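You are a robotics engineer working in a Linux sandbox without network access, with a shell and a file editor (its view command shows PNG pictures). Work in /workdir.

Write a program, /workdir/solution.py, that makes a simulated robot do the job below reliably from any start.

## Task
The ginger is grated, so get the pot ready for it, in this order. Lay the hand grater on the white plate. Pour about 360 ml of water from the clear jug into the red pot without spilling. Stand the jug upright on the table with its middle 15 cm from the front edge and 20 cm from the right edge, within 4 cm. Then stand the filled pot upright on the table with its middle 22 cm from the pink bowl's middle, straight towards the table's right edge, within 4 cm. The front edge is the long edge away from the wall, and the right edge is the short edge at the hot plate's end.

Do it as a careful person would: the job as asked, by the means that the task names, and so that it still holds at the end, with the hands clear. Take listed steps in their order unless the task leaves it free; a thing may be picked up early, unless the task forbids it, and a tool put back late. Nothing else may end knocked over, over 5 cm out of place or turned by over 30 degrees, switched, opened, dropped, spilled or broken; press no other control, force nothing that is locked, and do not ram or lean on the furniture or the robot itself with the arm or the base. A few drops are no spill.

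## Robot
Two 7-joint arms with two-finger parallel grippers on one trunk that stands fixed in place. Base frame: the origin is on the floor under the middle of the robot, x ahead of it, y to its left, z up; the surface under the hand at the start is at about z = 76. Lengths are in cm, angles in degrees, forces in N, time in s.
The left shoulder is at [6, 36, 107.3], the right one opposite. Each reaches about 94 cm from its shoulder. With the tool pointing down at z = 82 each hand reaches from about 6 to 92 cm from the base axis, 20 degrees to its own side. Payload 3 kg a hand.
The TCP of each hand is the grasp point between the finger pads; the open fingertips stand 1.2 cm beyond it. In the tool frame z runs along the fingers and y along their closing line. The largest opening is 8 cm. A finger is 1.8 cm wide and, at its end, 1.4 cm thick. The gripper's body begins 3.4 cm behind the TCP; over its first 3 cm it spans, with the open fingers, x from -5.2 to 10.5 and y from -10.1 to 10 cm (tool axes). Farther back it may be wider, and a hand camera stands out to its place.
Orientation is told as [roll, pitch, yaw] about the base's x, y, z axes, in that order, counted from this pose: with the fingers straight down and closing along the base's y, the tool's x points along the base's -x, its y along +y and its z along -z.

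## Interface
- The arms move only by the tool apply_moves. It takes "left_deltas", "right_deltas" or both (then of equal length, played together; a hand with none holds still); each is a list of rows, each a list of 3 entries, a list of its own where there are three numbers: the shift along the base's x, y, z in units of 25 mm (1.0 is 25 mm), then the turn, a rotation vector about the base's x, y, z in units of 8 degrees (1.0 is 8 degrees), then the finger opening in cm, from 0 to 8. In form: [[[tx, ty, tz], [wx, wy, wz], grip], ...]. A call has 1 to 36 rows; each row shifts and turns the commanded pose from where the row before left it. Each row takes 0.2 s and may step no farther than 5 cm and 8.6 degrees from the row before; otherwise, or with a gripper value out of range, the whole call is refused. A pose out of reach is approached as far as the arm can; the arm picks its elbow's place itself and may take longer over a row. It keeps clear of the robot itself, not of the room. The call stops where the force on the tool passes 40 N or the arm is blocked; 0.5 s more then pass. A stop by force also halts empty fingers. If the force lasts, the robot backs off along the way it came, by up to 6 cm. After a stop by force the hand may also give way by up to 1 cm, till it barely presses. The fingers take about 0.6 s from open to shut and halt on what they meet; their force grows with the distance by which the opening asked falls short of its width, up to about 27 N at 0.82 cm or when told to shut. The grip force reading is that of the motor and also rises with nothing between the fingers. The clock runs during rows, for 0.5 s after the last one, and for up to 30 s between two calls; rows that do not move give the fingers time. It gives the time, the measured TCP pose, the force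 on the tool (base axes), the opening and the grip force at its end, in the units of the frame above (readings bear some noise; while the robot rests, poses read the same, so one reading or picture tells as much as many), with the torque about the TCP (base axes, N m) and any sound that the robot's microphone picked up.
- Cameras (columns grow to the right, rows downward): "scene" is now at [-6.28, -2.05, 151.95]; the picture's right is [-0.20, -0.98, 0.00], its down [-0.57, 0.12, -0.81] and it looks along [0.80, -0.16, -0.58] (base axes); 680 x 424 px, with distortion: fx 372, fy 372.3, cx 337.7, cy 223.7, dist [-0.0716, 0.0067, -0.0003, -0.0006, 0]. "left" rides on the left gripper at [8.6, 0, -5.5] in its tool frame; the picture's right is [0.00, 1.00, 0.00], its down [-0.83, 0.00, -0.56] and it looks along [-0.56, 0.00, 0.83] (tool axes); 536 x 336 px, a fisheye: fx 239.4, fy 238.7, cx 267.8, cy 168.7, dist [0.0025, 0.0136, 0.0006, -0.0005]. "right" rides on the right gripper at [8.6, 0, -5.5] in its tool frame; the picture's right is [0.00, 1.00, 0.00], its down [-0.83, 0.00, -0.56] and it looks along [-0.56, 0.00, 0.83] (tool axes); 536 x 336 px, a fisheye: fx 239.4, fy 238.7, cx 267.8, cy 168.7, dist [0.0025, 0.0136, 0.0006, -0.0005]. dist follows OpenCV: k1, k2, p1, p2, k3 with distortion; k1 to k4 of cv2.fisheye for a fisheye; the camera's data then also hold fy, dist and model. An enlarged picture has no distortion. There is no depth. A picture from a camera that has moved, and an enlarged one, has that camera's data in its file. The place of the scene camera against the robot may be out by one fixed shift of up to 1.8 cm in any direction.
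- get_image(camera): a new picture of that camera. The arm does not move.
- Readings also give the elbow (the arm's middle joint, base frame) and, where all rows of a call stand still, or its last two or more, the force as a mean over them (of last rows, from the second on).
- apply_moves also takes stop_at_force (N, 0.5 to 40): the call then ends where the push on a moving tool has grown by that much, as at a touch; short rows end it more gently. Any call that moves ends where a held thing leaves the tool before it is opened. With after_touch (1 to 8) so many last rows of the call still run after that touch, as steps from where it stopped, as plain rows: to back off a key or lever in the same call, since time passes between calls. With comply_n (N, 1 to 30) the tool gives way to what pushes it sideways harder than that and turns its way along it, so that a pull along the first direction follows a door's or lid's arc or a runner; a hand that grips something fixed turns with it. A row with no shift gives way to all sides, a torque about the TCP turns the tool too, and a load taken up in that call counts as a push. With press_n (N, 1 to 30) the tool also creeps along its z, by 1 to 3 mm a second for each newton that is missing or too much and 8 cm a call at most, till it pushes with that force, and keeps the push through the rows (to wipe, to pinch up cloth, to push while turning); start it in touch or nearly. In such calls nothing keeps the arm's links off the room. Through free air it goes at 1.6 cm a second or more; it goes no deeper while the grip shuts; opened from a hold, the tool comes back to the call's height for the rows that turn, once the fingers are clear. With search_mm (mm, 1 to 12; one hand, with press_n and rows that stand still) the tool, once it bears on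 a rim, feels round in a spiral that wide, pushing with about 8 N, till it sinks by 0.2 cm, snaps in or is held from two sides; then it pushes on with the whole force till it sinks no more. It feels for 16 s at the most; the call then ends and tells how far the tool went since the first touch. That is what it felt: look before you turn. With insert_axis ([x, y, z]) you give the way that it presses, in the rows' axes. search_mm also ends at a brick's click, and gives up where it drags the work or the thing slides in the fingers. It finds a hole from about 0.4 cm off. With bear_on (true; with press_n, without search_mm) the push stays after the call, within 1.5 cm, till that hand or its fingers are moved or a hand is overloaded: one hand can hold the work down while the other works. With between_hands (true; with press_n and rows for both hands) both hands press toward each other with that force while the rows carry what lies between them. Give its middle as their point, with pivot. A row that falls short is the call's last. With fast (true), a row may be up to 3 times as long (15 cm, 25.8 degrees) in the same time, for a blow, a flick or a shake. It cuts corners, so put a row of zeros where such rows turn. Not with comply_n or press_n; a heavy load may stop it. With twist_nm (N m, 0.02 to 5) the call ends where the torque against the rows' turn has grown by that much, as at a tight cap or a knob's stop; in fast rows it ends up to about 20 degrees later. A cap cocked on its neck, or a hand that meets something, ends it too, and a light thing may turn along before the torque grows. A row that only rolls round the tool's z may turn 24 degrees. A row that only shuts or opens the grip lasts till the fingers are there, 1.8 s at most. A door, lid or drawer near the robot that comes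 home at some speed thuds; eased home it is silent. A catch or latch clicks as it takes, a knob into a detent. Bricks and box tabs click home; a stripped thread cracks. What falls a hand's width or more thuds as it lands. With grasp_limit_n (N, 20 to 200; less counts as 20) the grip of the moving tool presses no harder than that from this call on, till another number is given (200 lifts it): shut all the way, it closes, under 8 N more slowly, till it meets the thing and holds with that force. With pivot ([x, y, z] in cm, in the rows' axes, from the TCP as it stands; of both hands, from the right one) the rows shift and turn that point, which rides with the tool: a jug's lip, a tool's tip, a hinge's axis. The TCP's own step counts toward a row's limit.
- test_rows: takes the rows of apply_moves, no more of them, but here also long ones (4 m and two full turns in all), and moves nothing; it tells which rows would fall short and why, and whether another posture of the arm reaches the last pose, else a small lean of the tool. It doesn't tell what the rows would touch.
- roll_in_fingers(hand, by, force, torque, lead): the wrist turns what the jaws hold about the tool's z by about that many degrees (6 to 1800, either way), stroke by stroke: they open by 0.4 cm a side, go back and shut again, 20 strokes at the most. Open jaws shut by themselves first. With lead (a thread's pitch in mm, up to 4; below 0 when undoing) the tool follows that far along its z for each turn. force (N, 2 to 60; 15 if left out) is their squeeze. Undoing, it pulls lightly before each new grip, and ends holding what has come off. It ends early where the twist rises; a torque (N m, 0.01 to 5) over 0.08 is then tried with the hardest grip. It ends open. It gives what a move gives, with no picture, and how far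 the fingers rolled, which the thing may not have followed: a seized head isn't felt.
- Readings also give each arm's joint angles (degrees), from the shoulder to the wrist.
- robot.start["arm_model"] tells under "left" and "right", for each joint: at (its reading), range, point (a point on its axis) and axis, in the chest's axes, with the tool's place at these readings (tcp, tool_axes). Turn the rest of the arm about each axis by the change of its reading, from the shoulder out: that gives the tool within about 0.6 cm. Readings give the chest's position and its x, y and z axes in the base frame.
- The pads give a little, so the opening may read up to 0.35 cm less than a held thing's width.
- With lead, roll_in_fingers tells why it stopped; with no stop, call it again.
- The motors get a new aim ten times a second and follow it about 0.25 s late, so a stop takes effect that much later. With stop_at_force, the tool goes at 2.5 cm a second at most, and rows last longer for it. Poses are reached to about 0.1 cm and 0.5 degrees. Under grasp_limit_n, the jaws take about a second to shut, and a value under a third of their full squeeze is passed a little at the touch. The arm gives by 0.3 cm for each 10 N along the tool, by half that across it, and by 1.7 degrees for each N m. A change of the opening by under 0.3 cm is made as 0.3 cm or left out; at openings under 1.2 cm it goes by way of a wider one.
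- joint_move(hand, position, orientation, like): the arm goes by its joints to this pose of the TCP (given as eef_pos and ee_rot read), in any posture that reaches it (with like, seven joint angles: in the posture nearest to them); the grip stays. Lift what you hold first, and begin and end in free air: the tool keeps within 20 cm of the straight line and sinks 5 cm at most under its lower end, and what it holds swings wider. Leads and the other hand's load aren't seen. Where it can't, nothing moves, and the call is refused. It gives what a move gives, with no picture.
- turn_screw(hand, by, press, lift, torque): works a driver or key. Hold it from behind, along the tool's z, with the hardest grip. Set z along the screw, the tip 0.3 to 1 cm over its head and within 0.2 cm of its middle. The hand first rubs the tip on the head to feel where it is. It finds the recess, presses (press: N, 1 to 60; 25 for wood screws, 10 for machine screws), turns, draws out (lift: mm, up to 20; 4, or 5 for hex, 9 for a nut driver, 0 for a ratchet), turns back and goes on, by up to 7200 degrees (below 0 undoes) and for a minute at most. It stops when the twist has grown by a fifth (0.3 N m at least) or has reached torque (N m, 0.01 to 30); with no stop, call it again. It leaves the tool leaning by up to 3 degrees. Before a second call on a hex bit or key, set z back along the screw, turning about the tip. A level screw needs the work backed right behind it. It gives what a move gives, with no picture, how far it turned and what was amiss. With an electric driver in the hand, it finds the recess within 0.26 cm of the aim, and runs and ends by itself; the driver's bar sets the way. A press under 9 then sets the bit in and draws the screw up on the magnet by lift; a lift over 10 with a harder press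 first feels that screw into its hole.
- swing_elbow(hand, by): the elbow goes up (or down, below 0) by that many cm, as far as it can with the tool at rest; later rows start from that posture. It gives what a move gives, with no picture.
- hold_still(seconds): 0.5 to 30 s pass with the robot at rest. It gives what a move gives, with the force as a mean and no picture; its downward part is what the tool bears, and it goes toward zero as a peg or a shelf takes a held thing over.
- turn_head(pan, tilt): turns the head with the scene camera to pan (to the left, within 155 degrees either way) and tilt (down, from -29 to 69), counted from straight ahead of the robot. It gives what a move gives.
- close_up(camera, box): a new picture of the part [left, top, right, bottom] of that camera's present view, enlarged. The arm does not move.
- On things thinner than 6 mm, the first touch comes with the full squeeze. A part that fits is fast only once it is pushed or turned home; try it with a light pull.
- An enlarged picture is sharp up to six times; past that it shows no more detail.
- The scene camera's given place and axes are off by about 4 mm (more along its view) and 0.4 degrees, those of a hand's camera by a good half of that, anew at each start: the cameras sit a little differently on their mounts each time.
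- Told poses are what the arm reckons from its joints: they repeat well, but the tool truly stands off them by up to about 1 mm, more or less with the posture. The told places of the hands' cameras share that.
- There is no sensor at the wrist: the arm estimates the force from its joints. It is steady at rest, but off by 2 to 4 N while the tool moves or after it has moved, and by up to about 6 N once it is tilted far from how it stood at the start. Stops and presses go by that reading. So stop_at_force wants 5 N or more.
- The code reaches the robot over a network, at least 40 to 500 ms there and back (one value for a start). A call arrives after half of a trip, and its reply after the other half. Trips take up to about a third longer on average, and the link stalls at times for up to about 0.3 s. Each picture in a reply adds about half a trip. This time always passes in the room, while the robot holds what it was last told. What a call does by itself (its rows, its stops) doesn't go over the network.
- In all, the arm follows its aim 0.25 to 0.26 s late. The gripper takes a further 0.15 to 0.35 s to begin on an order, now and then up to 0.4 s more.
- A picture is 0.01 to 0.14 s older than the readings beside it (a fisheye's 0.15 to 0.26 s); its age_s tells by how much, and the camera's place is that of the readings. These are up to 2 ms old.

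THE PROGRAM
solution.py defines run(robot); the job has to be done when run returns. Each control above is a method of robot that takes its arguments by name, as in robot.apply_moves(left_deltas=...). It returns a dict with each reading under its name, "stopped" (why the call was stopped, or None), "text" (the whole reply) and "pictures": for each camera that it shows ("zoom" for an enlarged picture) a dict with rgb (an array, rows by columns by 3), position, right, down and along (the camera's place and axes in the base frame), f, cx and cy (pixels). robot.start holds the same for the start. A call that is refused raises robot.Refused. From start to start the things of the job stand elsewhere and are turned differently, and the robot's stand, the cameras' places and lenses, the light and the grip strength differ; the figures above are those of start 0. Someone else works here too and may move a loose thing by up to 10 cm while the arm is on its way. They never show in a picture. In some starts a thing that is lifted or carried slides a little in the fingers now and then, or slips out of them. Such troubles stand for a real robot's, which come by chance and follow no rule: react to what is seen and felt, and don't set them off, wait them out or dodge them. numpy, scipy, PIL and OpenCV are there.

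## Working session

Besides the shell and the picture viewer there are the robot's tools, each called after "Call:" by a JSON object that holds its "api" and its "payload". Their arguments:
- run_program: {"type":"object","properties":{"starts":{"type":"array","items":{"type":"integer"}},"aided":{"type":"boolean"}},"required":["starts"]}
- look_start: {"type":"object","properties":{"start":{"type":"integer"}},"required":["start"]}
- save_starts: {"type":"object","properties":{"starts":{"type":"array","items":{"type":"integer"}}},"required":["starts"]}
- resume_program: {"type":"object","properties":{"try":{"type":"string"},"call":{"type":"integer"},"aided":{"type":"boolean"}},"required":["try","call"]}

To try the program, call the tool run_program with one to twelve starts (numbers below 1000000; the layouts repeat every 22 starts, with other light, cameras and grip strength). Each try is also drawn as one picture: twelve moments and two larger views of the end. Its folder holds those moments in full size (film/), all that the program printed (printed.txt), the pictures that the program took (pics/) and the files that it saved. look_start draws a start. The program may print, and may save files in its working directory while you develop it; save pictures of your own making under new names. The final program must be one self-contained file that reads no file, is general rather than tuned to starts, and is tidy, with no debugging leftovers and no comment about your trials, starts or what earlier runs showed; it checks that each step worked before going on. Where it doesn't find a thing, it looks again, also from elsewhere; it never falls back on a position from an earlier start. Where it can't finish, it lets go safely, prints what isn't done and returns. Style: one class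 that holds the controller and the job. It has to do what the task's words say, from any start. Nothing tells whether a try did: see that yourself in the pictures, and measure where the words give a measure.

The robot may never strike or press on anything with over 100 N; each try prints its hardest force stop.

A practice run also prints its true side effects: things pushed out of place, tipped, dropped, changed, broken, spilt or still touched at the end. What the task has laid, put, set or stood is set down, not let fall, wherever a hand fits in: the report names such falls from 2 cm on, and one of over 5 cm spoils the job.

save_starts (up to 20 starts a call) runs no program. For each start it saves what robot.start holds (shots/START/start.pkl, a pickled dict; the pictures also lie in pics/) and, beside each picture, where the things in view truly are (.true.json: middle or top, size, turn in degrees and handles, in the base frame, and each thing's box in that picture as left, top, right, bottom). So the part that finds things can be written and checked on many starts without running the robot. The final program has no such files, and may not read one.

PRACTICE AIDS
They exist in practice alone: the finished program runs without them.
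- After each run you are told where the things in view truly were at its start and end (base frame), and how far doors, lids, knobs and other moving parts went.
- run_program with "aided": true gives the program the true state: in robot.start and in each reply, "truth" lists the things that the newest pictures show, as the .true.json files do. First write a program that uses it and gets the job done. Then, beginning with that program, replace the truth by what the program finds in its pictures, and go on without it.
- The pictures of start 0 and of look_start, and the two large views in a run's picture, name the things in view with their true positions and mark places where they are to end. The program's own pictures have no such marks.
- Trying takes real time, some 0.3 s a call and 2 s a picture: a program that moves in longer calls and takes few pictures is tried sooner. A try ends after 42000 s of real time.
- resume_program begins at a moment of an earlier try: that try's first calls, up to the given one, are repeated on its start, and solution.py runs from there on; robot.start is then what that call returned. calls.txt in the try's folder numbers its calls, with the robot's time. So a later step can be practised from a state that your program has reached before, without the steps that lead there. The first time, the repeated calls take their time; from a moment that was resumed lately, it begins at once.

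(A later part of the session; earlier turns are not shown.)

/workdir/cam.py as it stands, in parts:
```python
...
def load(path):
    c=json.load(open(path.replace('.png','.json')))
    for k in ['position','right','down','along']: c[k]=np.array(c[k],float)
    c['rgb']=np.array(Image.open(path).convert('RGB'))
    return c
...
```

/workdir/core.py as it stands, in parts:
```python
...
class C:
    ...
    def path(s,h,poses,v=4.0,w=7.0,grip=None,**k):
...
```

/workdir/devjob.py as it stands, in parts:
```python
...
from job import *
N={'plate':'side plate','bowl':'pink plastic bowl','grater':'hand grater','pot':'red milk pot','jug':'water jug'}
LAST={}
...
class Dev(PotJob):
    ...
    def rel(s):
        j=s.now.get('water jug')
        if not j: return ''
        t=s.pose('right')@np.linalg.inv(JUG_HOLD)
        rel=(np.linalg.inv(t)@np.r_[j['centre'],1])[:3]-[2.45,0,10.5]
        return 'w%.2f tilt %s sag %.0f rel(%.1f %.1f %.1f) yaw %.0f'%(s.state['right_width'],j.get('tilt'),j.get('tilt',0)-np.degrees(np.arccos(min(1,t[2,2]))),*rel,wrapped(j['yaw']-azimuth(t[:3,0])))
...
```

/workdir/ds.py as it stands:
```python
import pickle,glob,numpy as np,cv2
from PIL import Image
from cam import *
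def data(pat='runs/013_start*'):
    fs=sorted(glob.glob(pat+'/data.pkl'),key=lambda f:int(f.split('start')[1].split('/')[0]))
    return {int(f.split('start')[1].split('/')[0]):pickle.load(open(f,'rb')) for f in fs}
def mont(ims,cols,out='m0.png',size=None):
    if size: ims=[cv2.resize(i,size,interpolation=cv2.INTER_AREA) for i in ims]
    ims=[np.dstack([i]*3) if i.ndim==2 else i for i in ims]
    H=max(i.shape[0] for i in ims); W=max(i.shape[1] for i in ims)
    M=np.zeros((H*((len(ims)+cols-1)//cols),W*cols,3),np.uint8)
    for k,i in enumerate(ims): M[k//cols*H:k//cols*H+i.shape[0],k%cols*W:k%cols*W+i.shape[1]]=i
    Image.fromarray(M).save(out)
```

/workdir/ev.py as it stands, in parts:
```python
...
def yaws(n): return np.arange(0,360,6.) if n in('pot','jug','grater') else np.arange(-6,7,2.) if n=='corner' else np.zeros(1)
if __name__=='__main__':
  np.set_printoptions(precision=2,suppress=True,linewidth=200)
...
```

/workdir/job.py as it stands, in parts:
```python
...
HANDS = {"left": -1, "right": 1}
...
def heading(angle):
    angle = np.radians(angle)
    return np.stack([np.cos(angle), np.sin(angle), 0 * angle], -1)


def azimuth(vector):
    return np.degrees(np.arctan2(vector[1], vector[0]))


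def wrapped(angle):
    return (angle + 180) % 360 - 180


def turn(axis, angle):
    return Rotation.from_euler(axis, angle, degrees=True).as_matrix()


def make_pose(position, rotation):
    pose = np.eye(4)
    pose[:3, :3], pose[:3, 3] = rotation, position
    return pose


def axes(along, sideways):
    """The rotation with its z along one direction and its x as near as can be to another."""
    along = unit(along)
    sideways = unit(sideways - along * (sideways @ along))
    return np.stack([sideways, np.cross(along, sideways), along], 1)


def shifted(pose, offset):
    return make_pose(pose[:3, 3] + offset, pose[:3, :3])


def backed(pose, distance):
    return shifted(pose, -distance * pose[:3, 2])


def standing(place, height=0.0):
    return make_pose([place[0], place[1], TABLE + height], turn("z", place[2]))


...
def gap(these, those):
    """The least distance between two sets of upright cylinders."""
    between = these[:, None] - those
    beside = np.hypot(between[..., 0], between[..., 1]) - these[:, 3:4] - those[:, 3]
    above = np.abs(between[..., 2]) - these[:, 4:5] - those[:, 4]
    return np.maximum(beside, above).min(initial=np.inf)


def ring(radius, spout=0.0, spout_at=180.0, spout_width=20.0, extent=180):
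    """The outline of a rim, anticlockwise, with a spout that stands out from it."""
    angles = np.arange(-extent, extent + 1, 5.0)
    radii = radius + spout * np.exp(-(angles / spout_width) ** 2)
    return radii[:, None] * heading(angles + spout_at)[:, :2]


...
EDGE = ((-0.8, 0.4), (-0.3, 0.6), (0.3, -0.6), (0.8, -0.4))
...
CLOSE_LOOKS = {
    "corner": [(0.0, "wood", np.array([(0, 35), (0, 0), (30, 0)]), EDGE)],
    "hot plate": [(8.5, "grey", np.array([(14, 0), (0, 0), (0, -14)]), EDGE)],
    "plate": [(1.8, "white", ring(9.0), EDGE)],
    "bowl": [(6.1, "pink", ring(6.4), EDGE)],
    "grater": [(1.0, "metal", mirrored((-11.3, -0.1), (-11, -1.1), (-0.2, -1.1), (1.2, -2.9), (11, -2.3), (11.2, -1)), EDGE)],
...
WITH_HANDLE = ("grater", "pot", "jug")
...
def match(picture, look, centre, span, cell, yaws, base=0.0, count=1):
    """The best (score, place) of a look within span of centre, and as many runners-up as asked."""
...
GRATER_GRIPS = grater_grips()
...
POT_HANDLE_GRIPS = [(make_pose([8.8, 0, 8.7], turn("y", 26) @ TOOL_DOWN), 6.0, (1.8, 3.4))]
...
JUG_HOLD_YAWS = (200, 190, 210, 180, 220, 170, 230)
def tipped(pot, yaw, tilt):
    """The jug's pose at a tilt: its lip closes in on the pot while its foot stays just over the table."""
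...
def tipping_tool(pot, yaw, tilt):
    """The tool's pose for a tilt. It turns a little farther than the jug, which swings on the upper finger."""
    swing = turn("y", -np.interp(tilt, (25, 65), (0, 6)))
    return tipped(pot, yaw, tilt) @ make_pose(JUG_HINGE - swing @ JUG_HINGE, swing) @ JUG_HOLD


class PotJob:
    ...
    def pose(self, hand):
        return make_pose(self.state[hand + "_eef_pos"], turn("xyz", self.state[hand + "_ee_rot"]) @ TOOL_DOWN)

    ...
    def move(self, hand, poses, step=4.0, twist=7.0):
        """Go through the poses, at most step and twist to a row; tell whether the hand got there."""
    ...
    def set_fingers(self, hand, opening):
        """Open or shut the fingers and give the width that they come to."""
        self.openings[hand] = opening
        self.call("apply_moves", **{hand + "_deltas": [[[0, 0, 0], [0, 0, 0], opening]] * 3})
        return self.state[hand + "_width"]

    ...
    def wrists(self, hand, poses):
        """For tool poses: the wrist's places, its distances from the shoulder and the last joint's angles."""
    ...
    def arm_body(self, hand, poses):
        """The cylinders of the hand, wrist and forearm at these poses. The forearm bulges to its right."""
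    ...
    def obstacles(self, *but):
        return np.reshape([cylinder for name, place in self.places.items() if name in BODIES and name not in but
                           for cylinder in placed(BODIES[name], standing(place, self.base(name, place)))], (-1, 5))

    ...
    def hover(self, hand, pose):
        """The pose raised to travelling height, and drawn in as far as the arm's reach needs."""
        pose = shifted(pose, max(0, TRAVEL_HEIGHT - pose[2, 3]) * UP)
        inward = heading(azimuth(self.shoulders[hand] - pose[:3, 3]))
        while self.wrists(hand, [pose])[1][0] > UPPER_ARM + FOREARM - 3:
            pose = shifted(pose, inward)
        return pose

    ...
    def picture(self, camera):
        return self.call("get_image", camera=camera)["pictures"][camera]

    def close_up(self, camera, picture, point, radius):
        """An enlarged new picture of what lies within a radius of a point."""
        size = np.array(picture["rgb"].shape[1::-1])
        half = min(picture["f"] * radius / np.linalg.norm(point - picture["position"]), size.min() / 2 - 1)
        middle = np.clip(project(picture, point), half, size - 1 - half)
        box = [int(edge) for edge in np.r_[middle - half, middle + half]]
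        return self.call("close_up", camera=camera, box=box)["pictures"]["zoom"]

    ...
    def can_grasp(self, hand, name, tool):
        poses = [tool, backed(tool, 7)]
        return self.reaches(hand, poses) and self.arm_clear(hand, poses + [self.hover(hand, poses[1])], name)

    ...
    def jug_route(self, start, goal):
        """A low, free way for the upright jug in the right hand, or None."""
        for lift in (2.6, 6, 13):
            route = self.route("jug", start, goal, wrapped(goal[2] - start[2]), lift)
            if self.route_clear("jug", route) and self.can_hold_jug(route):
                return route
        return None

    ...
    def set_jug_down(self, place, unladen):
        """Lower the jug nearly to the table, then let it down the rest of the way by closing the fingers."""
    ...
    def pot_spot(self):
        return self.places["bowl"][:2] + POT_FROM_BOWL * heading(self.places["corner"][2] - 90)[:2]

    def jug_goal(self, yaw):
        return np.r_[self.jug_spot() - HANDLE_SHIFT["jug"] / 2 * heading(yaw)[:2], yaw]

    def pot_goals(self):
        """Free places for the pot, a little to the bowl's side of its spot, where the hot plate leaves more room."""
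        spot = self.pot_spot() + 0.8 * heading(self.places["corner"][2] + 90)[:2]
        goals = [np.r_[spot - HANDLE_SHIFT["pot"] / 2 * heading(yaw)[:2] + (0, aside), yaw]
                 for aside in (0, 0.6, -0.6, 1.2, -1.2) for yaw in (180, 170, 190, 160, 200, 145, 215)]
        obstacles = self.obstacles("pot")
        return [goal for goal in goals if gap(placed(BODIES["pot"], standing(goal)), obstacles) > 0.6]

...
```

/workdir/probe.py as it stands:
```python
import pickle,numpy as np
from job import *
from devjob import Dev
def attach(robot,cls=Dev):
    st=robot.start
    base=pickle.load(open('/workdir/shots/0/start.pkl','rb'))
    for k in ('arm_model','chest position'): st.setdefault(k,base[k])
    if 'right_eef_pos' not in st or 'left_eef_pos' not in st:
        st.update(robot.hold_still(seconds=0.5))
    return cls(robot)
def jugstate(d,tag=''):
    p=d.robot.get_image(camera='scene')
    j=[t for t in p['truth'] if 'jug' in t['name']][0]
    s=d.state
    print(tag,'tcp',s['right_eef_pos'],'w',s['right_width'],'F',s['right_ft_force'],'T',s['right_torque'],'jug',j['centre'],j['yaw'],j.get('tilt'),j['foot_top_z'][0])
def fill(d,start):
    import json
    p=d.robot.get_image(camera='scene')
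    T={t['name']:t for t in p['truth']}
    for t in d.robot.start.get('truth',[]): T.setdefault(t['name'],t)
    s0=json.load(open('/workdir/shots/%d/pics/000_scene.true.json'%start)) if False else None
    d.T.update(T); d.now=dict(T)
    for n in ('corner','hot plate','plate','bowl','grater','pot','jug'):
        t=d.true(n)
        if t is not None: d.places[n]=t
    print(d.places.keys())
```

View /workdir/m0.png

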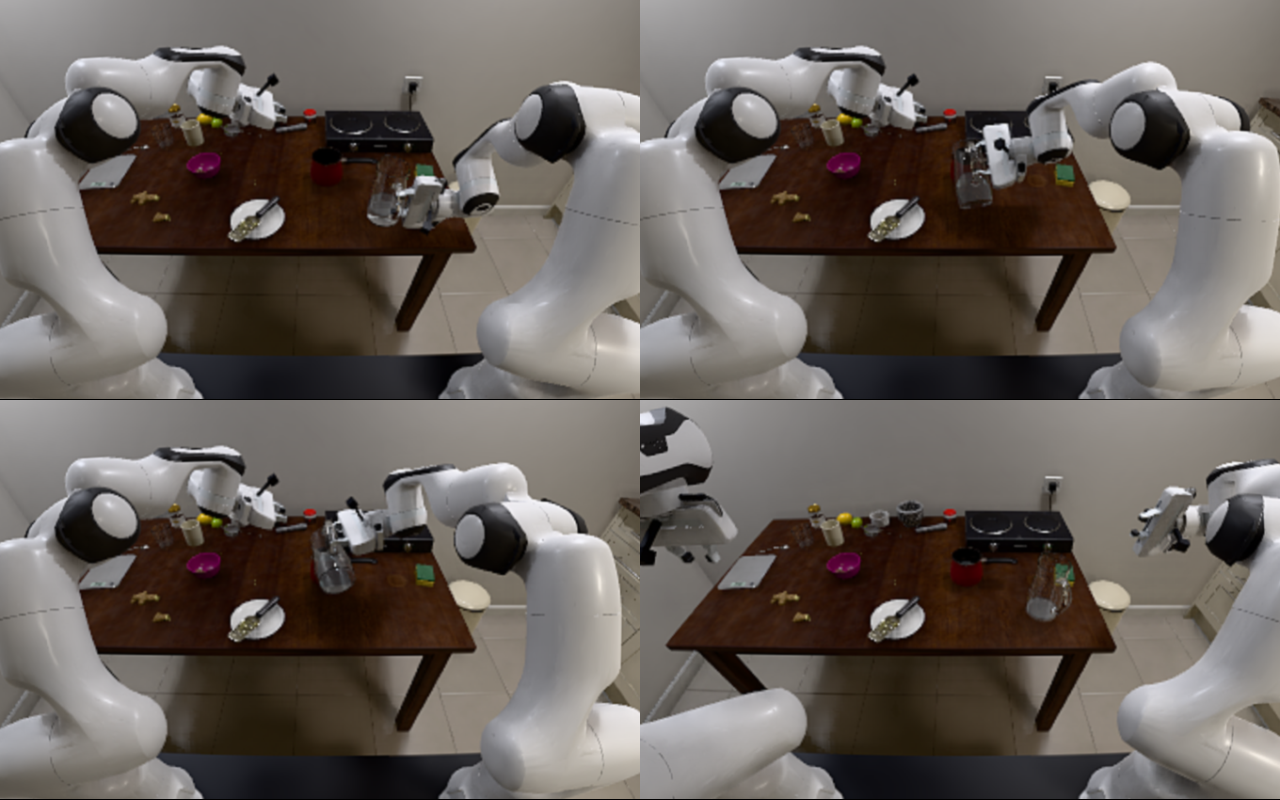

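```bash
cd /workdir && grep -n "fingers right" runs/026_start4/log.txt | head -2; awk '$2>=88 && $2<=108' runs/026_start4/calls.txt | tr '\n' '|'; cat > solution.py <<'E'
import sys; sys.path.insert(0,'/workdir')
from probe import *
import job
def run(robot):
    d=attach(robot); fill(d,4); pot=d.places['pot']
    def look():
        p=robot.get_image(camera='right'); d.now={t['name']:t for t in p['truth']}; return d.now['water jug']
    def snap():
        look(); v=d.picture('left'); d.close_up('left',v,d.pose('right')[:3,3],7)
    import devjob
    for n,(ang,back,opening) in enumerate(((-99,0.3,6.0),(-103,-0.3,6.0),(-99,0.3,6.25))):
        H=backed(make_pose([7.0,0,12.9],turn('y',5)@axes(heading(ang),heading(0))),back); job.JUG_HOLD=devjob.JUG_HOLD=H
        j=look(); place=np.r_[(np.array(j['centre'])-2.45*heading(j['yaw']))[:2],j['yaw']%360]
        d.loaded['right']=False; d.openings['right']=3.6
        d.move('right',[shifted(standing(place)@H,0.4*heading(place[2]))],step=.5,twist=2); d.loaded['right']=True
        d.set_fingers('right',opening); out=[]
        def note(): look(); out.append(d.rel().replace('tilt ','t').replace('sag ','s').replace('rel','').replace('yaw ','y'))
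        note()
        beside=np.r_[tipped(pot,190,0)[:2,3],190]
        route=d.route('jug',place,beside,wrapped(190-place[2]),2.6)
        d.move('right',route[1:2]@H,step=.3); d.move('right',route[2:-1]@H,step=1.3,twist=3); note()
        if n==0: snap()
        T=lambda *a:[tipping_tool(pot,190,t) for t in a]
        for rep in range(2 if n==0 else 1):
            d.move('right',T(0,15,30,42),step=1.5,twist=3)
            for t in (45,48,51,54,57,60): d.move('right',T(t),step=.3,twist=.7)
            note()
            d.move('right',T(45,30,15,0),step=1.5,twist=3); note()
        if n<2: snap()
        d.set_jug_down(beside,3); note()
        print(ang,back,opening,' | '.join(out),[l for l in d.lines if '!!' in l])
E
```

```text
18:   91   fingers right 3.56 cmd 6.0 -> 5.89 F [2.2, -2.5, -6.7]
45:  167   fingers right 3.56 cmd 3.6 -> 3.56 F [1.2, -4.6, -0.9]
49 88.2 s close_up|50 90.7 s apply_moves|51 97.3 s joint_move|52 97.4 s get_image|53 97.5 s get_image|54 100.3 s apply_moves|55 104.5 s apply_moves|56 104.5 s close_up|
```

Call:
{"api": "resume_program", "payload": {"try": "026_start4", "call": 49, "aided": true}}

```text
start 4: the program ran to its end; ended at 203 s after 80 calls; force stops 0; side effects: none; picture: runs/027_start4/film.png
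truly, at the start (base frame, cm): hand grater middle [83.4, 17.8, 76.9], turned 147.0 degrees; side plate middle [59.3, 21.1, 76.9], turned 91.0 degrees; water jug middle [59.9, -22.0, 86.5], turned -171.0 degrees; red milk pot middle [81.6, -8.6, 81.3], turned -98.0 degrees; dark wooden table top [90.5, 25.0, 76.0], turned -90.0 degrees
truly, at the end (base frame, cm): hand grater middle [59.2, 21.2, 78.4], turned 145.0 degrees; side plate middle [59.3, 21.1, 76.9], turned 91.0 degrees; water jug middle [61.7, -5.0, 86.5], turned -171.0 degrees; red milk pot middle [81.6, -8.6, 81.3], turned -98.0 degrees; dark wooden table top [90.5, 25.0, 76.0], turned -90.0 degrees; left hot plate heat dial middle [97.8, -14.0, 80.3], turned to 210.0 degrees (shut 210.0, open 0.0); sponge middle [82.5, -41.0, 77.6]
truly, parts that move: left hot plate heat dial turns from 210 (shut) to 0 (open) degrees: 210 at the start, 210 to 210 on the way, 210 at the end; dial turns from 0 (shut) to 355 (open) degrees: 0 at the start, 0 to 0 on the way, 0 at the end; right hot plate heat dial turns from 210 (shut) to 0 (open) degrees: 210 at the start, 210 to 210 on the way, 210 at the end
dict_keys(['corner', 'hot plate', 'plate', 'grater', 'pot', 'jug'])
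-99 0.3 6.0 w5.90 t0 s-0 (0.0 -0.1 0.0) y0 | w5.85 t1 s-0 (0.1 -0.0 -0.0) y-1 | w5.87 t58 s-7 (-0.6 -1.0 0.3) y-1 | w5.83 t1 s-0 (0.1 -1.2 -0.2) y-1 | w5.85 t59 s-6 (-0.6 -1.1 0.3) y-1 | w5.83 t0 s-1 (0.1 -1.2 -0.1) y-1 | w3.55 t0 s-0 (0.2 -1.1 -0.8) y-1 []
-103 -0.3 6.0 w5.92 t0 s-0 (-0.1 -0.4 0.0) y-4 | w5.83 t1 s-0 (-0.1 -0.4 -0.0) y-4 | w5.87 t57 s-8 (-0.9 -1.7 0.5) y-5 | w5.83 t2 s0 (-0.1 -1.8 -0.1) y-4 | w3.58 t0 s-0 (0.1 -1.8 -0.8) y-2 []
-99 0.3 6.25 w6.23 t0 s-1 (-0.0 -0.1 0.2) y-0 | w6.23 t1 s-0 (0.0 -0.0 0.3) y-1 | w6.19 t59 s-6 (-0.4 -0.3 0.5) y-4 | w6.17 t2 s1 (-0.0 -0.8 0.1) y-3 | w3.55 t0 s-0 (0.2 -1.0 -0.7) y-1 []
```

```bash
cd /workdir && python - <<'E'
from ds import *
d=sorted(glob.glob('runs/027*'))[0]
fs=sorted(glob.glob(d+'/pics/*.png'),key=lambda f:int(f.split('/')[-1].split('_')[0]))
z=[i for i,f in enumerate(fs) if 'zoom' in f][-3:]
L=lambda f:np.array(Image.open(f).convert('RGB'))
mont([cv2.resize(L(fs[i-2])[90:336,100:460],(640,437),interpolation=cv2.INTER_CUBIC) for i in z]+[L(fs[i]) for i in z],3,'m0.png')
E
```

```text
(no output)
```

View /workdir/m0.png

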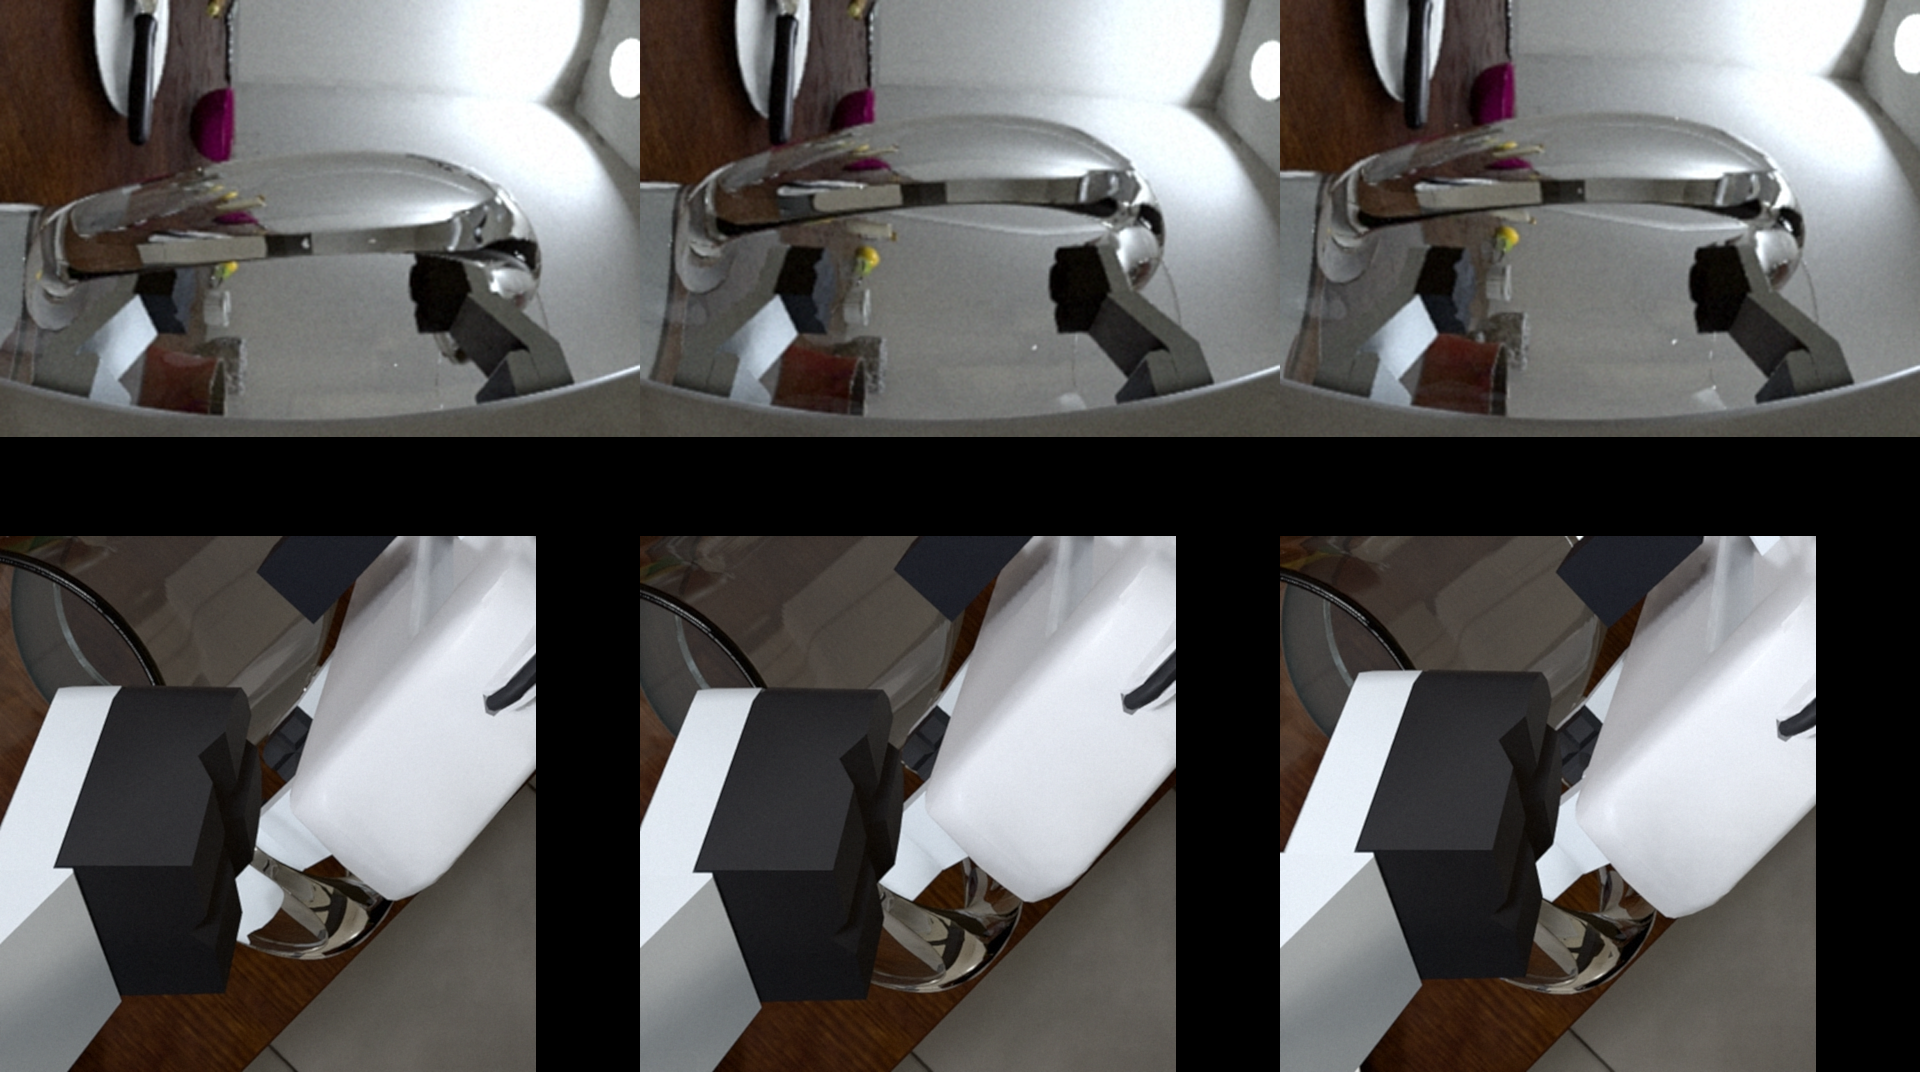

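```bash
cd /workdir && cat > ev2.py <<'E'
import pickle,glob,numpy as np,job,copy
from job import *
R={int(f.split('start')[1].split('/')[0]):pickle.load(open(f,'rb')) for f in glob.glob('runs/026*/rec.pkl')}
def fit(pic,look,guess,base=0):
    p=match(pic,look,guess,13,0.25,np.arange(0,360,5.),base)[0][1]
    return match(pic,look,p,0.6,0.06,p[2]+np.arange(-4,4.1,.5),base)[0]
def err(p,t): e=p-t; e[2]=wrapped(e[2]); return e.round(1)
for n,t in ((0,240),(1,214),(11,245),(10,238)):
    x=min(R[n],key=lambda x:abs(x['time']-t)); out=[]
    for dz in (0,1,2,3,4):
        pic=dict(x['pic']); pic['position']=np.array(pic['position'])+[0,0,dz]
        s,p=fit(pic,CLOSE_LOOKS['pot'],x['true']); out.append('%.2f %s'%(s,err(p,x['true'])))
    print(n,x['pic'].get('age_s'),out)
look=[CLOSE_LOOKS['pot'][0],(9.5,'black')+CLOSE_LOOKS['pot'][1][2:]]
res=[]
for n,r in R.items():
    last=None
    for x in r:
        if x['name']=='pot' and x['true'] is not None and x['pic']['position'][2]>108:
            key=tuple(np.round(x['pic']['position']))
            if key==last: continue
            last=key
            s,p=fit(x['pic'],look,x['true']); e=err(p,x['true']); res.append((s,x['score'],np.hypot(*e[:2]),abs(e[2]),n,x['time']))
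res=np.array(res); print(len(res),'black min/med',res[:,0].min().round(2),np.median(res[:,0]).round(2),'grey',res[:,1].min().round(2),np.median(res[:,1]).round(2),'worst',res[:,2].max(),res[:,3].max()); print(res[np.argsort(res[:,0])[:4]].round(2)); print(res[np.argsort(-res[:,3])[:3]].round(2))
for n,r in R.items():
    for x in r:
        if x['name']=='grater' and x['pic']['position'][2]<97:
            out=[]
            for dz in (0,1,2):
                pic=dict(x['pic']); pic['position']=np.array(pic['position'])+[0,0,dz]
                s,p=fit(pic,CLOSE_LOOKS['grater'],x['true']); out.append('%.2f %s'%(s,err(p,x['true'])))
            print('grater',n,'%.2f'%x['score'],out)
E
python ev2.py
```

```text
0 0.237 ['0.30 [ 0.5  1.  -2.5]', '0.35 [ 0.6  2.6 -3. ]', '0.39 [ 0.4  4.4 -2.5]', '0.40 [ 0.8  5.5 -4. ]', '0.40 [ 0.5  4.9 -3.5]']
1 0.184 ['0.41 [ 8.6 -3.7 71.5]', '0.37 [10.1 -2.6 67.5]', '0.33 [11.8 -3.8 73.5]', '0.30 [13.4 -3.6 73. ]', '0.26 [-3.   4.6 -2. ]']
11 0.195 ['0.28 [ 5.  -9.1 72. ]', '0.26 [ 6.5 -9.6 71. ]', '0.26 [  -0.2    1.3 -163.5]', '0.25 [  9.7 -10.4  68. ]', '0.24 [ 11.1 -11.1  68. ]']
10 0.176 ['0.30 [ -9.9   5.2 -64.5]', '0.28 [   9.2   13.1 -130. ]', '0.25 [-11.4   6.1 -69. ]', '0.26 [-10.    4.6 -68. ]', '0.24 [-10.7   6.  -68.5]']
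50 black min/med 0.4 0.56 grey 0.39 0.62 worst 0.447213595499958 7.0
[[4.000e-01 3.900e-01 2.000e-01 5.000e-01 1.000e+01 2.610e+02]
 [4.400e-01 5.100e-01 1.400e-01 5.000e-01 1.100e+01 2.389e+02]
 [4.500e-01 5.200e-01 2.000e-01 5.000e-01 1.100e+01 3.545e+02]
 [4.500e-01 5.100e-01 1.400e-01 5.000e-01 1.100e+01 2.618e+02]]
[[ 0.51  0.57  0.22  7.    7.   14.  ]
 [ 0.48  0.59  0.14  6.   17.   13.6 ]
 [ 0.47  0.54  0.22  1.5  11.   75.9 ]]
grater 0 0.85 ['0.85 [-0.2 -0.1  0.5]', '0.87 [ 0.2 -0.1  0.5]', '0.69 [ 1.  -0.   1.5]']
grater 1 0.59 ['0.59 [-0.1  0.3  0.5]', '0.50 [-0.2  0.6  0.5]', '0.48 [-0.2  0.8  1.5]']
grater 13 0.65 ['0.64 [ 0.1 -0.6 -0.5]', '0.66 [ 0.6 -2.2  0.5]', '0.61 [ 0.4 -2.2  2. ]']
grater 10 0.47 ['0.47 [0.  0.3 0. ]', '0.47 [ 0.1 -0.1  0. ]', '0.46 [ 0.1 -0.6 -1.5]']
grater 4 0.63 ['0.63 [ 2.3 -1.7  0.5]', '0.61 [ 2.3 -1.9  1.5]', '0.58 [ 2.2 -2.1  2.5]']
grater 7 0.81 ['0.81 [0.6 0.1 0. ]', '0.86 [0.  0.2 0.5]', '0.68 [-0.9  0.4 -1. ]']
grater 5 0.61 ['0.61 [0.  0.1 0.5]', '0.61 [ 0.3 -2.6  1.5]', '0.57 [ 0.2 -2.5  2.5]']
grater 16 0.72 ['0.72 [-0.2  0.   0. ]', '0.69 [ 0.9 -0.6  0. ]', '0.51 [ 0.9 -1.1 -3.5]']
grater 11 0.66 ['0.67 [-0.1 -0.6  0. ]', '0.68 [-0.1 -2.3  0.5]', '0.64 [ 0.2 -2.2 -2.5]']
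```

```bash
cd /workdir && cat > sim.py <<'E'
import pickle,sys,time,numpy as np,job
from job import *
L=pickle.load(open('L.pkl','rb')); base=pickle.load(open('shots/0/start.pkl','rb'))
class Rb:
    start=base
    class Refused(Exception): pass
def world(n,rng=None,shake=0):
    l=L[n]
    W={'corner':np.array([l['front'],l['right'],0.]),'hot plate':np.array([l['front']+51.3,l['right']+47.5,0]),'bowl':np.r_[l['bowl'],0],'plate':np.r_[l['plate'],0],
       'jug':np.r_[l['jug'],l['jyaw']%360],'pot':np.r_[l['pot'],l['pyaw']%360],'grater':np.r_[l['gr'],l['gyaw']%360]}
    if rng is not None:
        for k in W: W[k]=W[k]+rng.normal(0,1,3)*[.3,.3,1.0*(k in WITH_HANDLE)]
    return W
class Sim(PotJob):
    def __init__(s,W): super().__init__(Rb()); s.places=dict(W); s.out=[]
    def find(s,n,o=None): return s.places[n]
    def park(s,*h): pass
    def carry(s,n,plan):
        h,g,r=plan; e=r[-1]; s.places[n]=np.r_[e[:2,3],azimuth(e[:3,0])%360]
        s.out.append('%s:%s%s/%d lift%.0f->(%.0f,%.0f,%.0f)'%(n,h[0],str(g[0][:2,3].round().astype(int)).replace(' ',',').replace('[,','['),np.degrees(np.arccos(min(1,-g[0][2,2]))),r[1][2,3]-76,*s.places[n]))
    def hook_jug(s): return True
    def unhook_jug(s): pass
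    def pour(s,yaw):
        start=s.places['jug']; beside=np.r_[tipped(s.places['pot'],yaw,0)[:2,3],yaw]
        r=s.jug_route(start,beside)
        if r is None: s.out.append('NOROUTE'); return
        s.water=360
        for goal in [s.jug_goal(y) for y in JUG_HOLD_YAWS]+[start,beside]:
            r2=s.jug_route(beside,goal)
            if r2 is not None: s.places['jug']=goal; break
        s.out.append('pour%d lift%.0f,%s'%(yaw,r[1][2,3]-76,r2 is not None and round(r2[1][2,3]-76)))
    def go(s):
        ok=True
        for step in (s.lay_grater,s.fill_pot,s.stand_jug,s.stand_pot):
            try: step()
            except RuntimeError as e:
                s.out.append('FAIL '+str(e)); ok=False
                if step==s.lay_grater: s.places['grater']=np.r_[s.places['plate'][:2],90]
                else: break
        return ok
if __name__=='__main__':
    for n in range(22):
        t=time.time(); s=Sim(world(n)); s.go(); print(n,'%.0fs'%(time.time()-t),' '.join(s.out)[:330])
E
python sim.py
```

```text
0 1s grater:l[-2,,0]/24 lift4->(66,23,5) jug:l[0,5]/0 lift2->(57,-10,200) pour180 lift3,3 pot:r[3,-4]/0 lift2->(81,-11,170) pot:l[9,0]/25 lift2->(95,8,180)
1 1s grater:l[9,0]/36 lift4->(56,34,133) pour200 lift3,3 pot:r[0,5]/0 lift2->(74,-6,170) pot:l[9,0]/25 lift2->(91,3,180)
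2 0s FAIL no arm can take the grater where it has to go jug:r[0,5]/0 lift2->(40,-9,215) pour210 lift3,3 pot:l[9,0]/25 lift2->(70,23,180)
3 1s grater:l[-2,,0]/0 lift4->(50,33,104) jug:r[0,5]/0 lift2->(49,-1,200) pour200 lift3,3 pot:l[0,5]/0 lift2->(72,3,170) pot:l[9,0]/25 lift2->(96,7,180)
4 0s grater:l[-2,,0]/12 lift4->(59,21,147) pour190 lift3,3 pot:r[3,-4]/0 lift2->(78,-2,170) pot:l[9,0]/25 lift2->(90,24,180)
5 1s grater:l[-2,,0]/0 lift4->(46,22,98) jug:l[0,5]/0 lift2->(45,-8,200) pot:r[0,5]/0 lift2->(72,-5,100) pour200 lift3,3 pot:r[0,5]/0 lift2->(72,-1,170) pot:l[9,0]/25 lift2->(90,8,180)
6 1s grater:l[-2,,0]/0 lift4->(47,34,340) jug:r[0,5]/0 lift2->(47,-10,200) pour200 lift3,3 pot:l[0,5]/0 lift2->(68,4,170) pot:l[9,0]/25 lift2->(78,20,180)
7 1s grater:l[-2,,0]/12 lift4->(60,35,173) pour200 lift3,3 FAIL no arm can take the pot where it has to go
8 1s grater:l[-2,,0]/0 lift4->(56,32,45) jug:l[0,5]/0 lift2->(52,-14,200) pour200 lift3,3 pot:r[0,5]/0 lift2->(76,-10,195) pot:l[9,0]/25 lift2->(86,6,180)
9 0s FAIL no arm can take the grater where it has to go jug:l[0,5]/0 lift2->(54,-14,200) pour200 lift3,3 pot:r[0,5]/0 lift2->(81,-11,195) pot:l[9,0]/25 lift2->(91,8,180)
10 0s grater:l[-4,,0]/36 lift4->(59,23,285) pour200 lift3,3 pot:l[-3,-4]/0 lift2->(72,1,170) pot:l[9,0]/25 lift2->(78,24,180)
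11 1s grater:l[-2,,0]/0 lift4->(44,16,94) jug:l[0,5]/0 lift2->(39,-15,215) pour200 lift3,3 pot:r[0,5]/0 lift2->(67,-10,170) pot:l[9,0]/25 lift2->(88,-4,190)
12 0s FAIL no arm can take the grater where it has to go jug:r[0,5]/0 lift2->(58,-20,200) pour200 lift3,3 pot:r[0,5]/0 lift2->(69,-4,170) pot:l[9,0]/25 lift2->(93,19,180)
13 1s grater:l[-2,,0]/0 lift4->(53,34,110) jug:r[0,5]/0 lift2->(55,-2,200) pour200 lift3,3 pot:l[-3,-4]/0 lift2->(72,1,170) pot:l[9,0]/25 lift2->(96,7,180)
14 1s grater:l[-2,,0]/0 lift4->(53,26,84) jug:l[0,5]/0 lift2->(43,1,200) pour200 lift3,3 pot:r[0,5]/0 lift2->(63,-1,170) pot:l[9,0]/25 lift2->(90,0,180)
15 0s grater:l[6,0]/23 lift4->(58,16,132) pour200 lift3,3 pot:r[-3,,4]/0 lift2->(77,-14,170) pot:l[9,0]/25 lift2->(85,14,180)
16 0s grater:l[-2,,0]/12 lift4->(52,16,329) jug:r[0,5]/0 lift2->(49,-18,200) pour190 lift3,3 pot:l[3,-4]/0 lift2->(79,1,170) pot:l[9,0]/25 lift2->(96,17,180)
17 1s grater:l[-2,,0]/12 lift14->(39,34,214) jug:l[0,5]/0 lift2->(34,-26,215) pour210 lift3,3 pot:l[0,5]/0 lift2->(59,-15,170) pot:l[9,0]/25 lift2->(65,8,180)
18 1s grater:l[-2,,0]/0 lift4->(52,36,344) jug:l[0,5]/0 lift2->(46,-20,200) pour200 lift3,3 pot:r[0,5]/0 lift2->(76,-3,195) pot:l[9,0]/25 lift2->(85,13,180)
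19 1s grater:l[-2,,0]/12 lift4->(56,16,334) jug:l[0,5]/0 lift2->(57,-11,200) pour200 lift3,3 pot:r[0,5]/0 lift2->(81,-9,170) pot:l[9,0]/25 lift2->(96,13,180)
20 1s grater:l[-2,,0]/12 lift4->(62,36,121) jug:l[0,5]/0 lift2->(53,0,200) pour190 lift3,3 pot:l[0,5]/0 lift2->(77,15,170) pot:l[9,0]/25 lift2->(92,43,180)
21 1s grater:l[-2,,0]/0 lift4->(51,31,11) jug:l[0,5]/0 lift2->(49,-9,200) pour190 lift3,3 pot:r[0,5]/0 lift2->(75,-18,170) pot:l[9,0]/25 lift2->(90,11,180)
```

```bash
cd /workdir && cat > dg.py <<'E'
from sim import *
for n in (2,9,12,1,10,15,17):
    s=Sim(world(n)); g=s.places['grater']; print(n,'grater',g.round(0),'plate',s.places['plate'][:2],'bowl',s.places['bowl'][:2].round(),'pot',s.places['pot'].round(),'hot',s.places['hot plate'][:2])
    for h in HANDS:
        rows=[]
        for gr in GRATER_GRIPS:
            t=standing(g)@gr[0]; P=[t,backed(t,7)]
            w,st,ro=s.wrists(h,P); body=s.arm_body(h,P+[s.hover(h,P[1])])
            rows.append((st.max(),ro[0],gap(body,s.obstacles('grater')),(body[:,2]-body[:,4]).min()-76,gr[0][0,3],s.can_grasp(h,'grater',t)))
        r=np.array(rows); ok=(r[:,2]>1)&(r[:,3]>.8)&(r[:,1]>-197)&(r[:,1]<105); re=(r[:,0]<71.4)&(r[:,1]>-197)&(r[:,1]<105)&(r[:,3]>.8)
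        print('  ',h,'graspable',int(r[:,5].sum()),'clear best stretch',r[ok,0].min().round(1) if ok.any() else None,'reachable best gap',r[re,2].max().round(1) if re.any() else None, 'min stretch',r[:,0].min().round(1))
s=Sim(world(7)); print(s.places['bowl'],s.places['hot plate'],s.pot_spot()); 
for g in s.pot_goals()[:8]:
    t=standing(g)@POT_HANDLE_GRIPS[0][0]; print(g.round(1),[s.wrists(h,[t,backed(t,7)])[1].round(1) for h in HANDS],gap(s.arm_body('left',[t]),s.obstacles('pot')).round(1))
E
python dg.py; cat > ev3.py <<'E'
import pickle,glob,numpy as np,job
from job import *
from ds import data
R={int(f.split('start')[1].split('/')[0]):pickle.load(open(f,'rb')) for f in glob.glob('runs/026*/rec.pkl')}
def fit(pic,look,guess,base=0,span=13):
    p=match(pic,look,guess,span,0.25,np.arange(0,360,5.),base)[0][1] if span else guess
    return match(pic,look,p,0.6,0.06,p[2]+np.arange(-4,4.1,.5),base)[0]
def err(p,t): e=p-t; e[2]=wrapped(e[2]); return e.round(1)
rim,hd=CLOSE_LOOKS['pot']; H=lambda c:(9.5,c)+hd[2:]
mouth=(10.5,'grey',ring(5.65,0.45,-90,11),EDGE)
far=[];near=[]
for n,r in R.items():
    seen=set()
    for x in r:
        if x['name']=='pot' and x['true'] is not None:
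            key=tuple(np.round(x['pic']['position']/2))
            if key in seen: continue
            seen.add(key); (far if x['pic']['position'][2]>104 else near).append((n,x))
for nm,look in (('grey',[rim,hd]),('metal',[rim,H('metal')]),('both',[rim,rim,hd,H('black')]),('mouth+metal',[rim,mouth,H('metal')])):
    res=np.array([(s,np.hypot(*err(p,x['true'])[:2]),abs(err(p,x['true'])[2])) for n,x in far for s,p in [fit(x['pic'],look,x['true'])]])
    print(nm,len(res),'min',res[:,0].min().round(2),'med',np.median(res[:,0]).round(2),'worst',np.sort(res[:,1])[-2:].round(1),np.sort(res[:,2])[-4:])
for nm,look in (('mouth',[mouth]),('mouth+metal',[rim,mouth,H('metal')])):
    print(nm,[(n,'%.2f/%.2f'%(fit(x['pic'],look,x['true'],span=0)[0],fit(x['pic'],look,x['true'])[0]),'%.2f'%max(fit(x['pic'],look,x['true']+np.r_[d*heading(a)[:2],0],span=0)[0] for d in (2.,5.) for a in range(0,360,60))) for n,x in near])
E
python ev3.py
```

```text
2 grater [ 75.  14. 322.] plate [30.1 23.2] bowl [67. 44.] pot [ 57.  -5. 262.] hot [74.3 -2.5]
   left graspable 146 clear best stretch 49.6 reachable best gap 9.1 min stretch 48.4
   right graspable 0 clear best stretch 72.6 reachable best gap None min stretch 71.5
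9 grater [84.  5. 61.] plate [58.3  9.9] bowl [88. 30.] pot [ 77. -15. 262.] hot [94.3 -2.5]
   left graspable 0 clear best stretch 71.7 reachable best gap None min stretch 71.7
   right graspable 0 clear best stretch 82.9 reachable best gap -2.8 min stretch 64.0
12 grater [ 91.  25. 154.] plate [59.9 18.3] bowl [90. 40.] pot [ 69.  -4. 358.] hot [99.3 -7.5]
   left graspable 0 clear best stretch 72.1 reachable best gap 0.5 min stretch 60.5
   right graspable 0 clear best stretch 91.4 reachable best gap None min stretch 86.5
1 grater [75. 21. 88.] plate [55.9 33.5] bowl [87. 24.] pot [ 74.  -6. 291.] hot [89.3 -7.5]
   left graspable 3 clear best stretch 59.6 reachable best gap 1.5 min stretch 58.1
   right graspable 0 clear best stretch None reachable best gap -2.3 min stretch 68.3
10 grater [ 90.  16. 285.] plate [59.2 22.9] bowl [75. 45.] pot [ 72.   1. 262.] hot [89.3 -7.5]
   left graspable 22 clear best stretch 68.8 reachable best gap 6.9 min stretch 68.8
   right graspable 0 clear best stretch 85.4 reachable best gap None min stretch 84.2
15 grater [ 92.  11. 132.] plate [57.6 16.2] bowl [82. 35.] pot [ 77. -14. 296.] hot [94.3 -7.5]
   left graspable 7 clear best stretch 67.2 reachable best gap 2.0 min stretch 65.9
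   right graspable 0 clear best stretch 84.8 reachable best gap None min stretch 84.8
17 grater [ 71.   8. 214.] plate [39.1 34.1] bowl [61. 29.] pot [ 59. -15. 262.] hot [69.3 -7.5]
   left graspable 335 clear best stretch 53.9 reachable best gap 8.4 min stretch 53.6
   right graspable 100 clear best stretch 57.7 reachable best gap 5.3 min stretch 53.2
[97.36535305 33.955232    0.        ] [94.3  2.5  0. ] [97.36535305 11.955232  ]
[100.4  13.3 190. ] [array([73.3, 70.3]), array([82. , 78.8])] 2.5
[100.3  13.8 200. ] [array([74.5, 71.9]), array([81.4, 78. ])] 2.5
[ 99.9  14.5 215. ] [array([77.1, 75.2]), array([81.4, 78. ])] 2.5
[100.5  13.4 180. ] [array([72.3, 69. ]), array([83.3, 80.4])] 4.3
[100.4  13.9 190. ] [array([73.1, 70.1]), array([82.3, 79.1])] 2.5
[100.3  14.4 200. ] [array([74.3, 71.7]), array([81.7, 78.3])] 2.5
[ 99.9  15.1 215. ] [array([76.9, 75. ]), array([81.7, 78.3])] 2.5
[100.5  14.  180. ] [array([72.2, 68.8]), array([83.6, 80.7])] 4.7
grey 40 min 0.39 med 0.62 worst [0.4 0.4] [ 1.5  1.5  9.5 31. ]
metal 40 min 0.41 med 0.63 worst [0.4 0.4] [1.5 1.5 1.5 7. ]
both 40 min 0.38 med 0.6 worst [0.4 0.4] [1.5 1.5 7.5 9.5]
mouth+metal 40 min 0.51 med 0.64 worst [0.4 0.4] [1.5 1.5 1.5 6.5]
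mouth [(0, '0.44/0.48', '0.44'), (0, '0.51/0.49', '0.30'), (1, '0.67/0.67', '0.34'), (10, '0.59/0.58', '0.28'), (10, '0.43/0.56', '0.23'), (10, '0.37/0.37', '0.24'), (10, '0.62/0.62', '0.22'), (4, '0.72/0.72', '0.23'), (4, '0.33/0.33', '0.25'), (7, '0.69/0.69', '0.33'), (7, '0.44/0.44', '0.26'), (5, '0.73/0.73', '0.31'), (5, '0.73/0.73', '0.28'), (16, '0.55/0.54', '0.27'), (16, '0.45/0.45', '0.22'), (11, '0.47/0.58', '0.45'), (11, '0.53/0.55', '0.40')]
mouth+metal [(0, '0.33/0.35', '0.34'), (0, '0.52/0.52', '0.30'), (1, '0.40/0.43', '0.16'), (10, '0.50/0.50', '0.28'), (10, '0.39/0.39', '0.17'), (10, '0.32/0.31', '0.16'), (10, '0.43/0.47', '0.14'), (4, '0.50/0.50', '0.21'), (4, '0.43/0.43', '0.32'), (7, '0.52/0.51', '0.21'), (7, '0.53/0.53', '0.26'), (5, '0.40/0.47', '0.18'), (5, '0.38/0.47', '0.16'), (16, '0.48/0.48', '0.27'), (16, '0.46/0.46', '0.25'), (11, '0.23/0.29', '0.22'), (11, '0.30/0.35', '0.19')]
```

```bash
cd /workdir && cat > ev4.py <<'E'
import pickle,glob,json,numpy as np,job
from job import *
from sim import L
from PIL import Image
pics=[]
for d in sorted(glob.glob('runs/026*')+glob.glob('runs/015*')+glob.glob('runs/013*')):
    n=int(d.split('start')[1])%22
    for f in sorted(glob.glob(d+'/pics/*scene.png'))[1:2]:
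        j=json.load(open(f[:-4]+'.json')); j['rgb']=np.array(Image.open(f).convert('RGB')); pics.append((n,j))
print(len(pics),{k:v for k,v in pics[0][1].items() if k!='rgb'})
pickle.dump(pics,open('over.pkl','wb'))
E
python ev4.py
```

```text
26 {'position': [-7.0, -0.01, 150.19], 'right': [-0.0006, -1.0, 0.0], 'down': [-0.7184, 0.0005, -0.6957], 'along': [0.6957, -0.0004, -0.7184], 'f': 372.0, 'cx': 337.7, 'cy': 223.7, 'fy': 372.3, 'dist': [-0.0716, 0.0067, -0.0003, -0.0006, 0], 'model': 'radial', 'age_s': 0.021}
```

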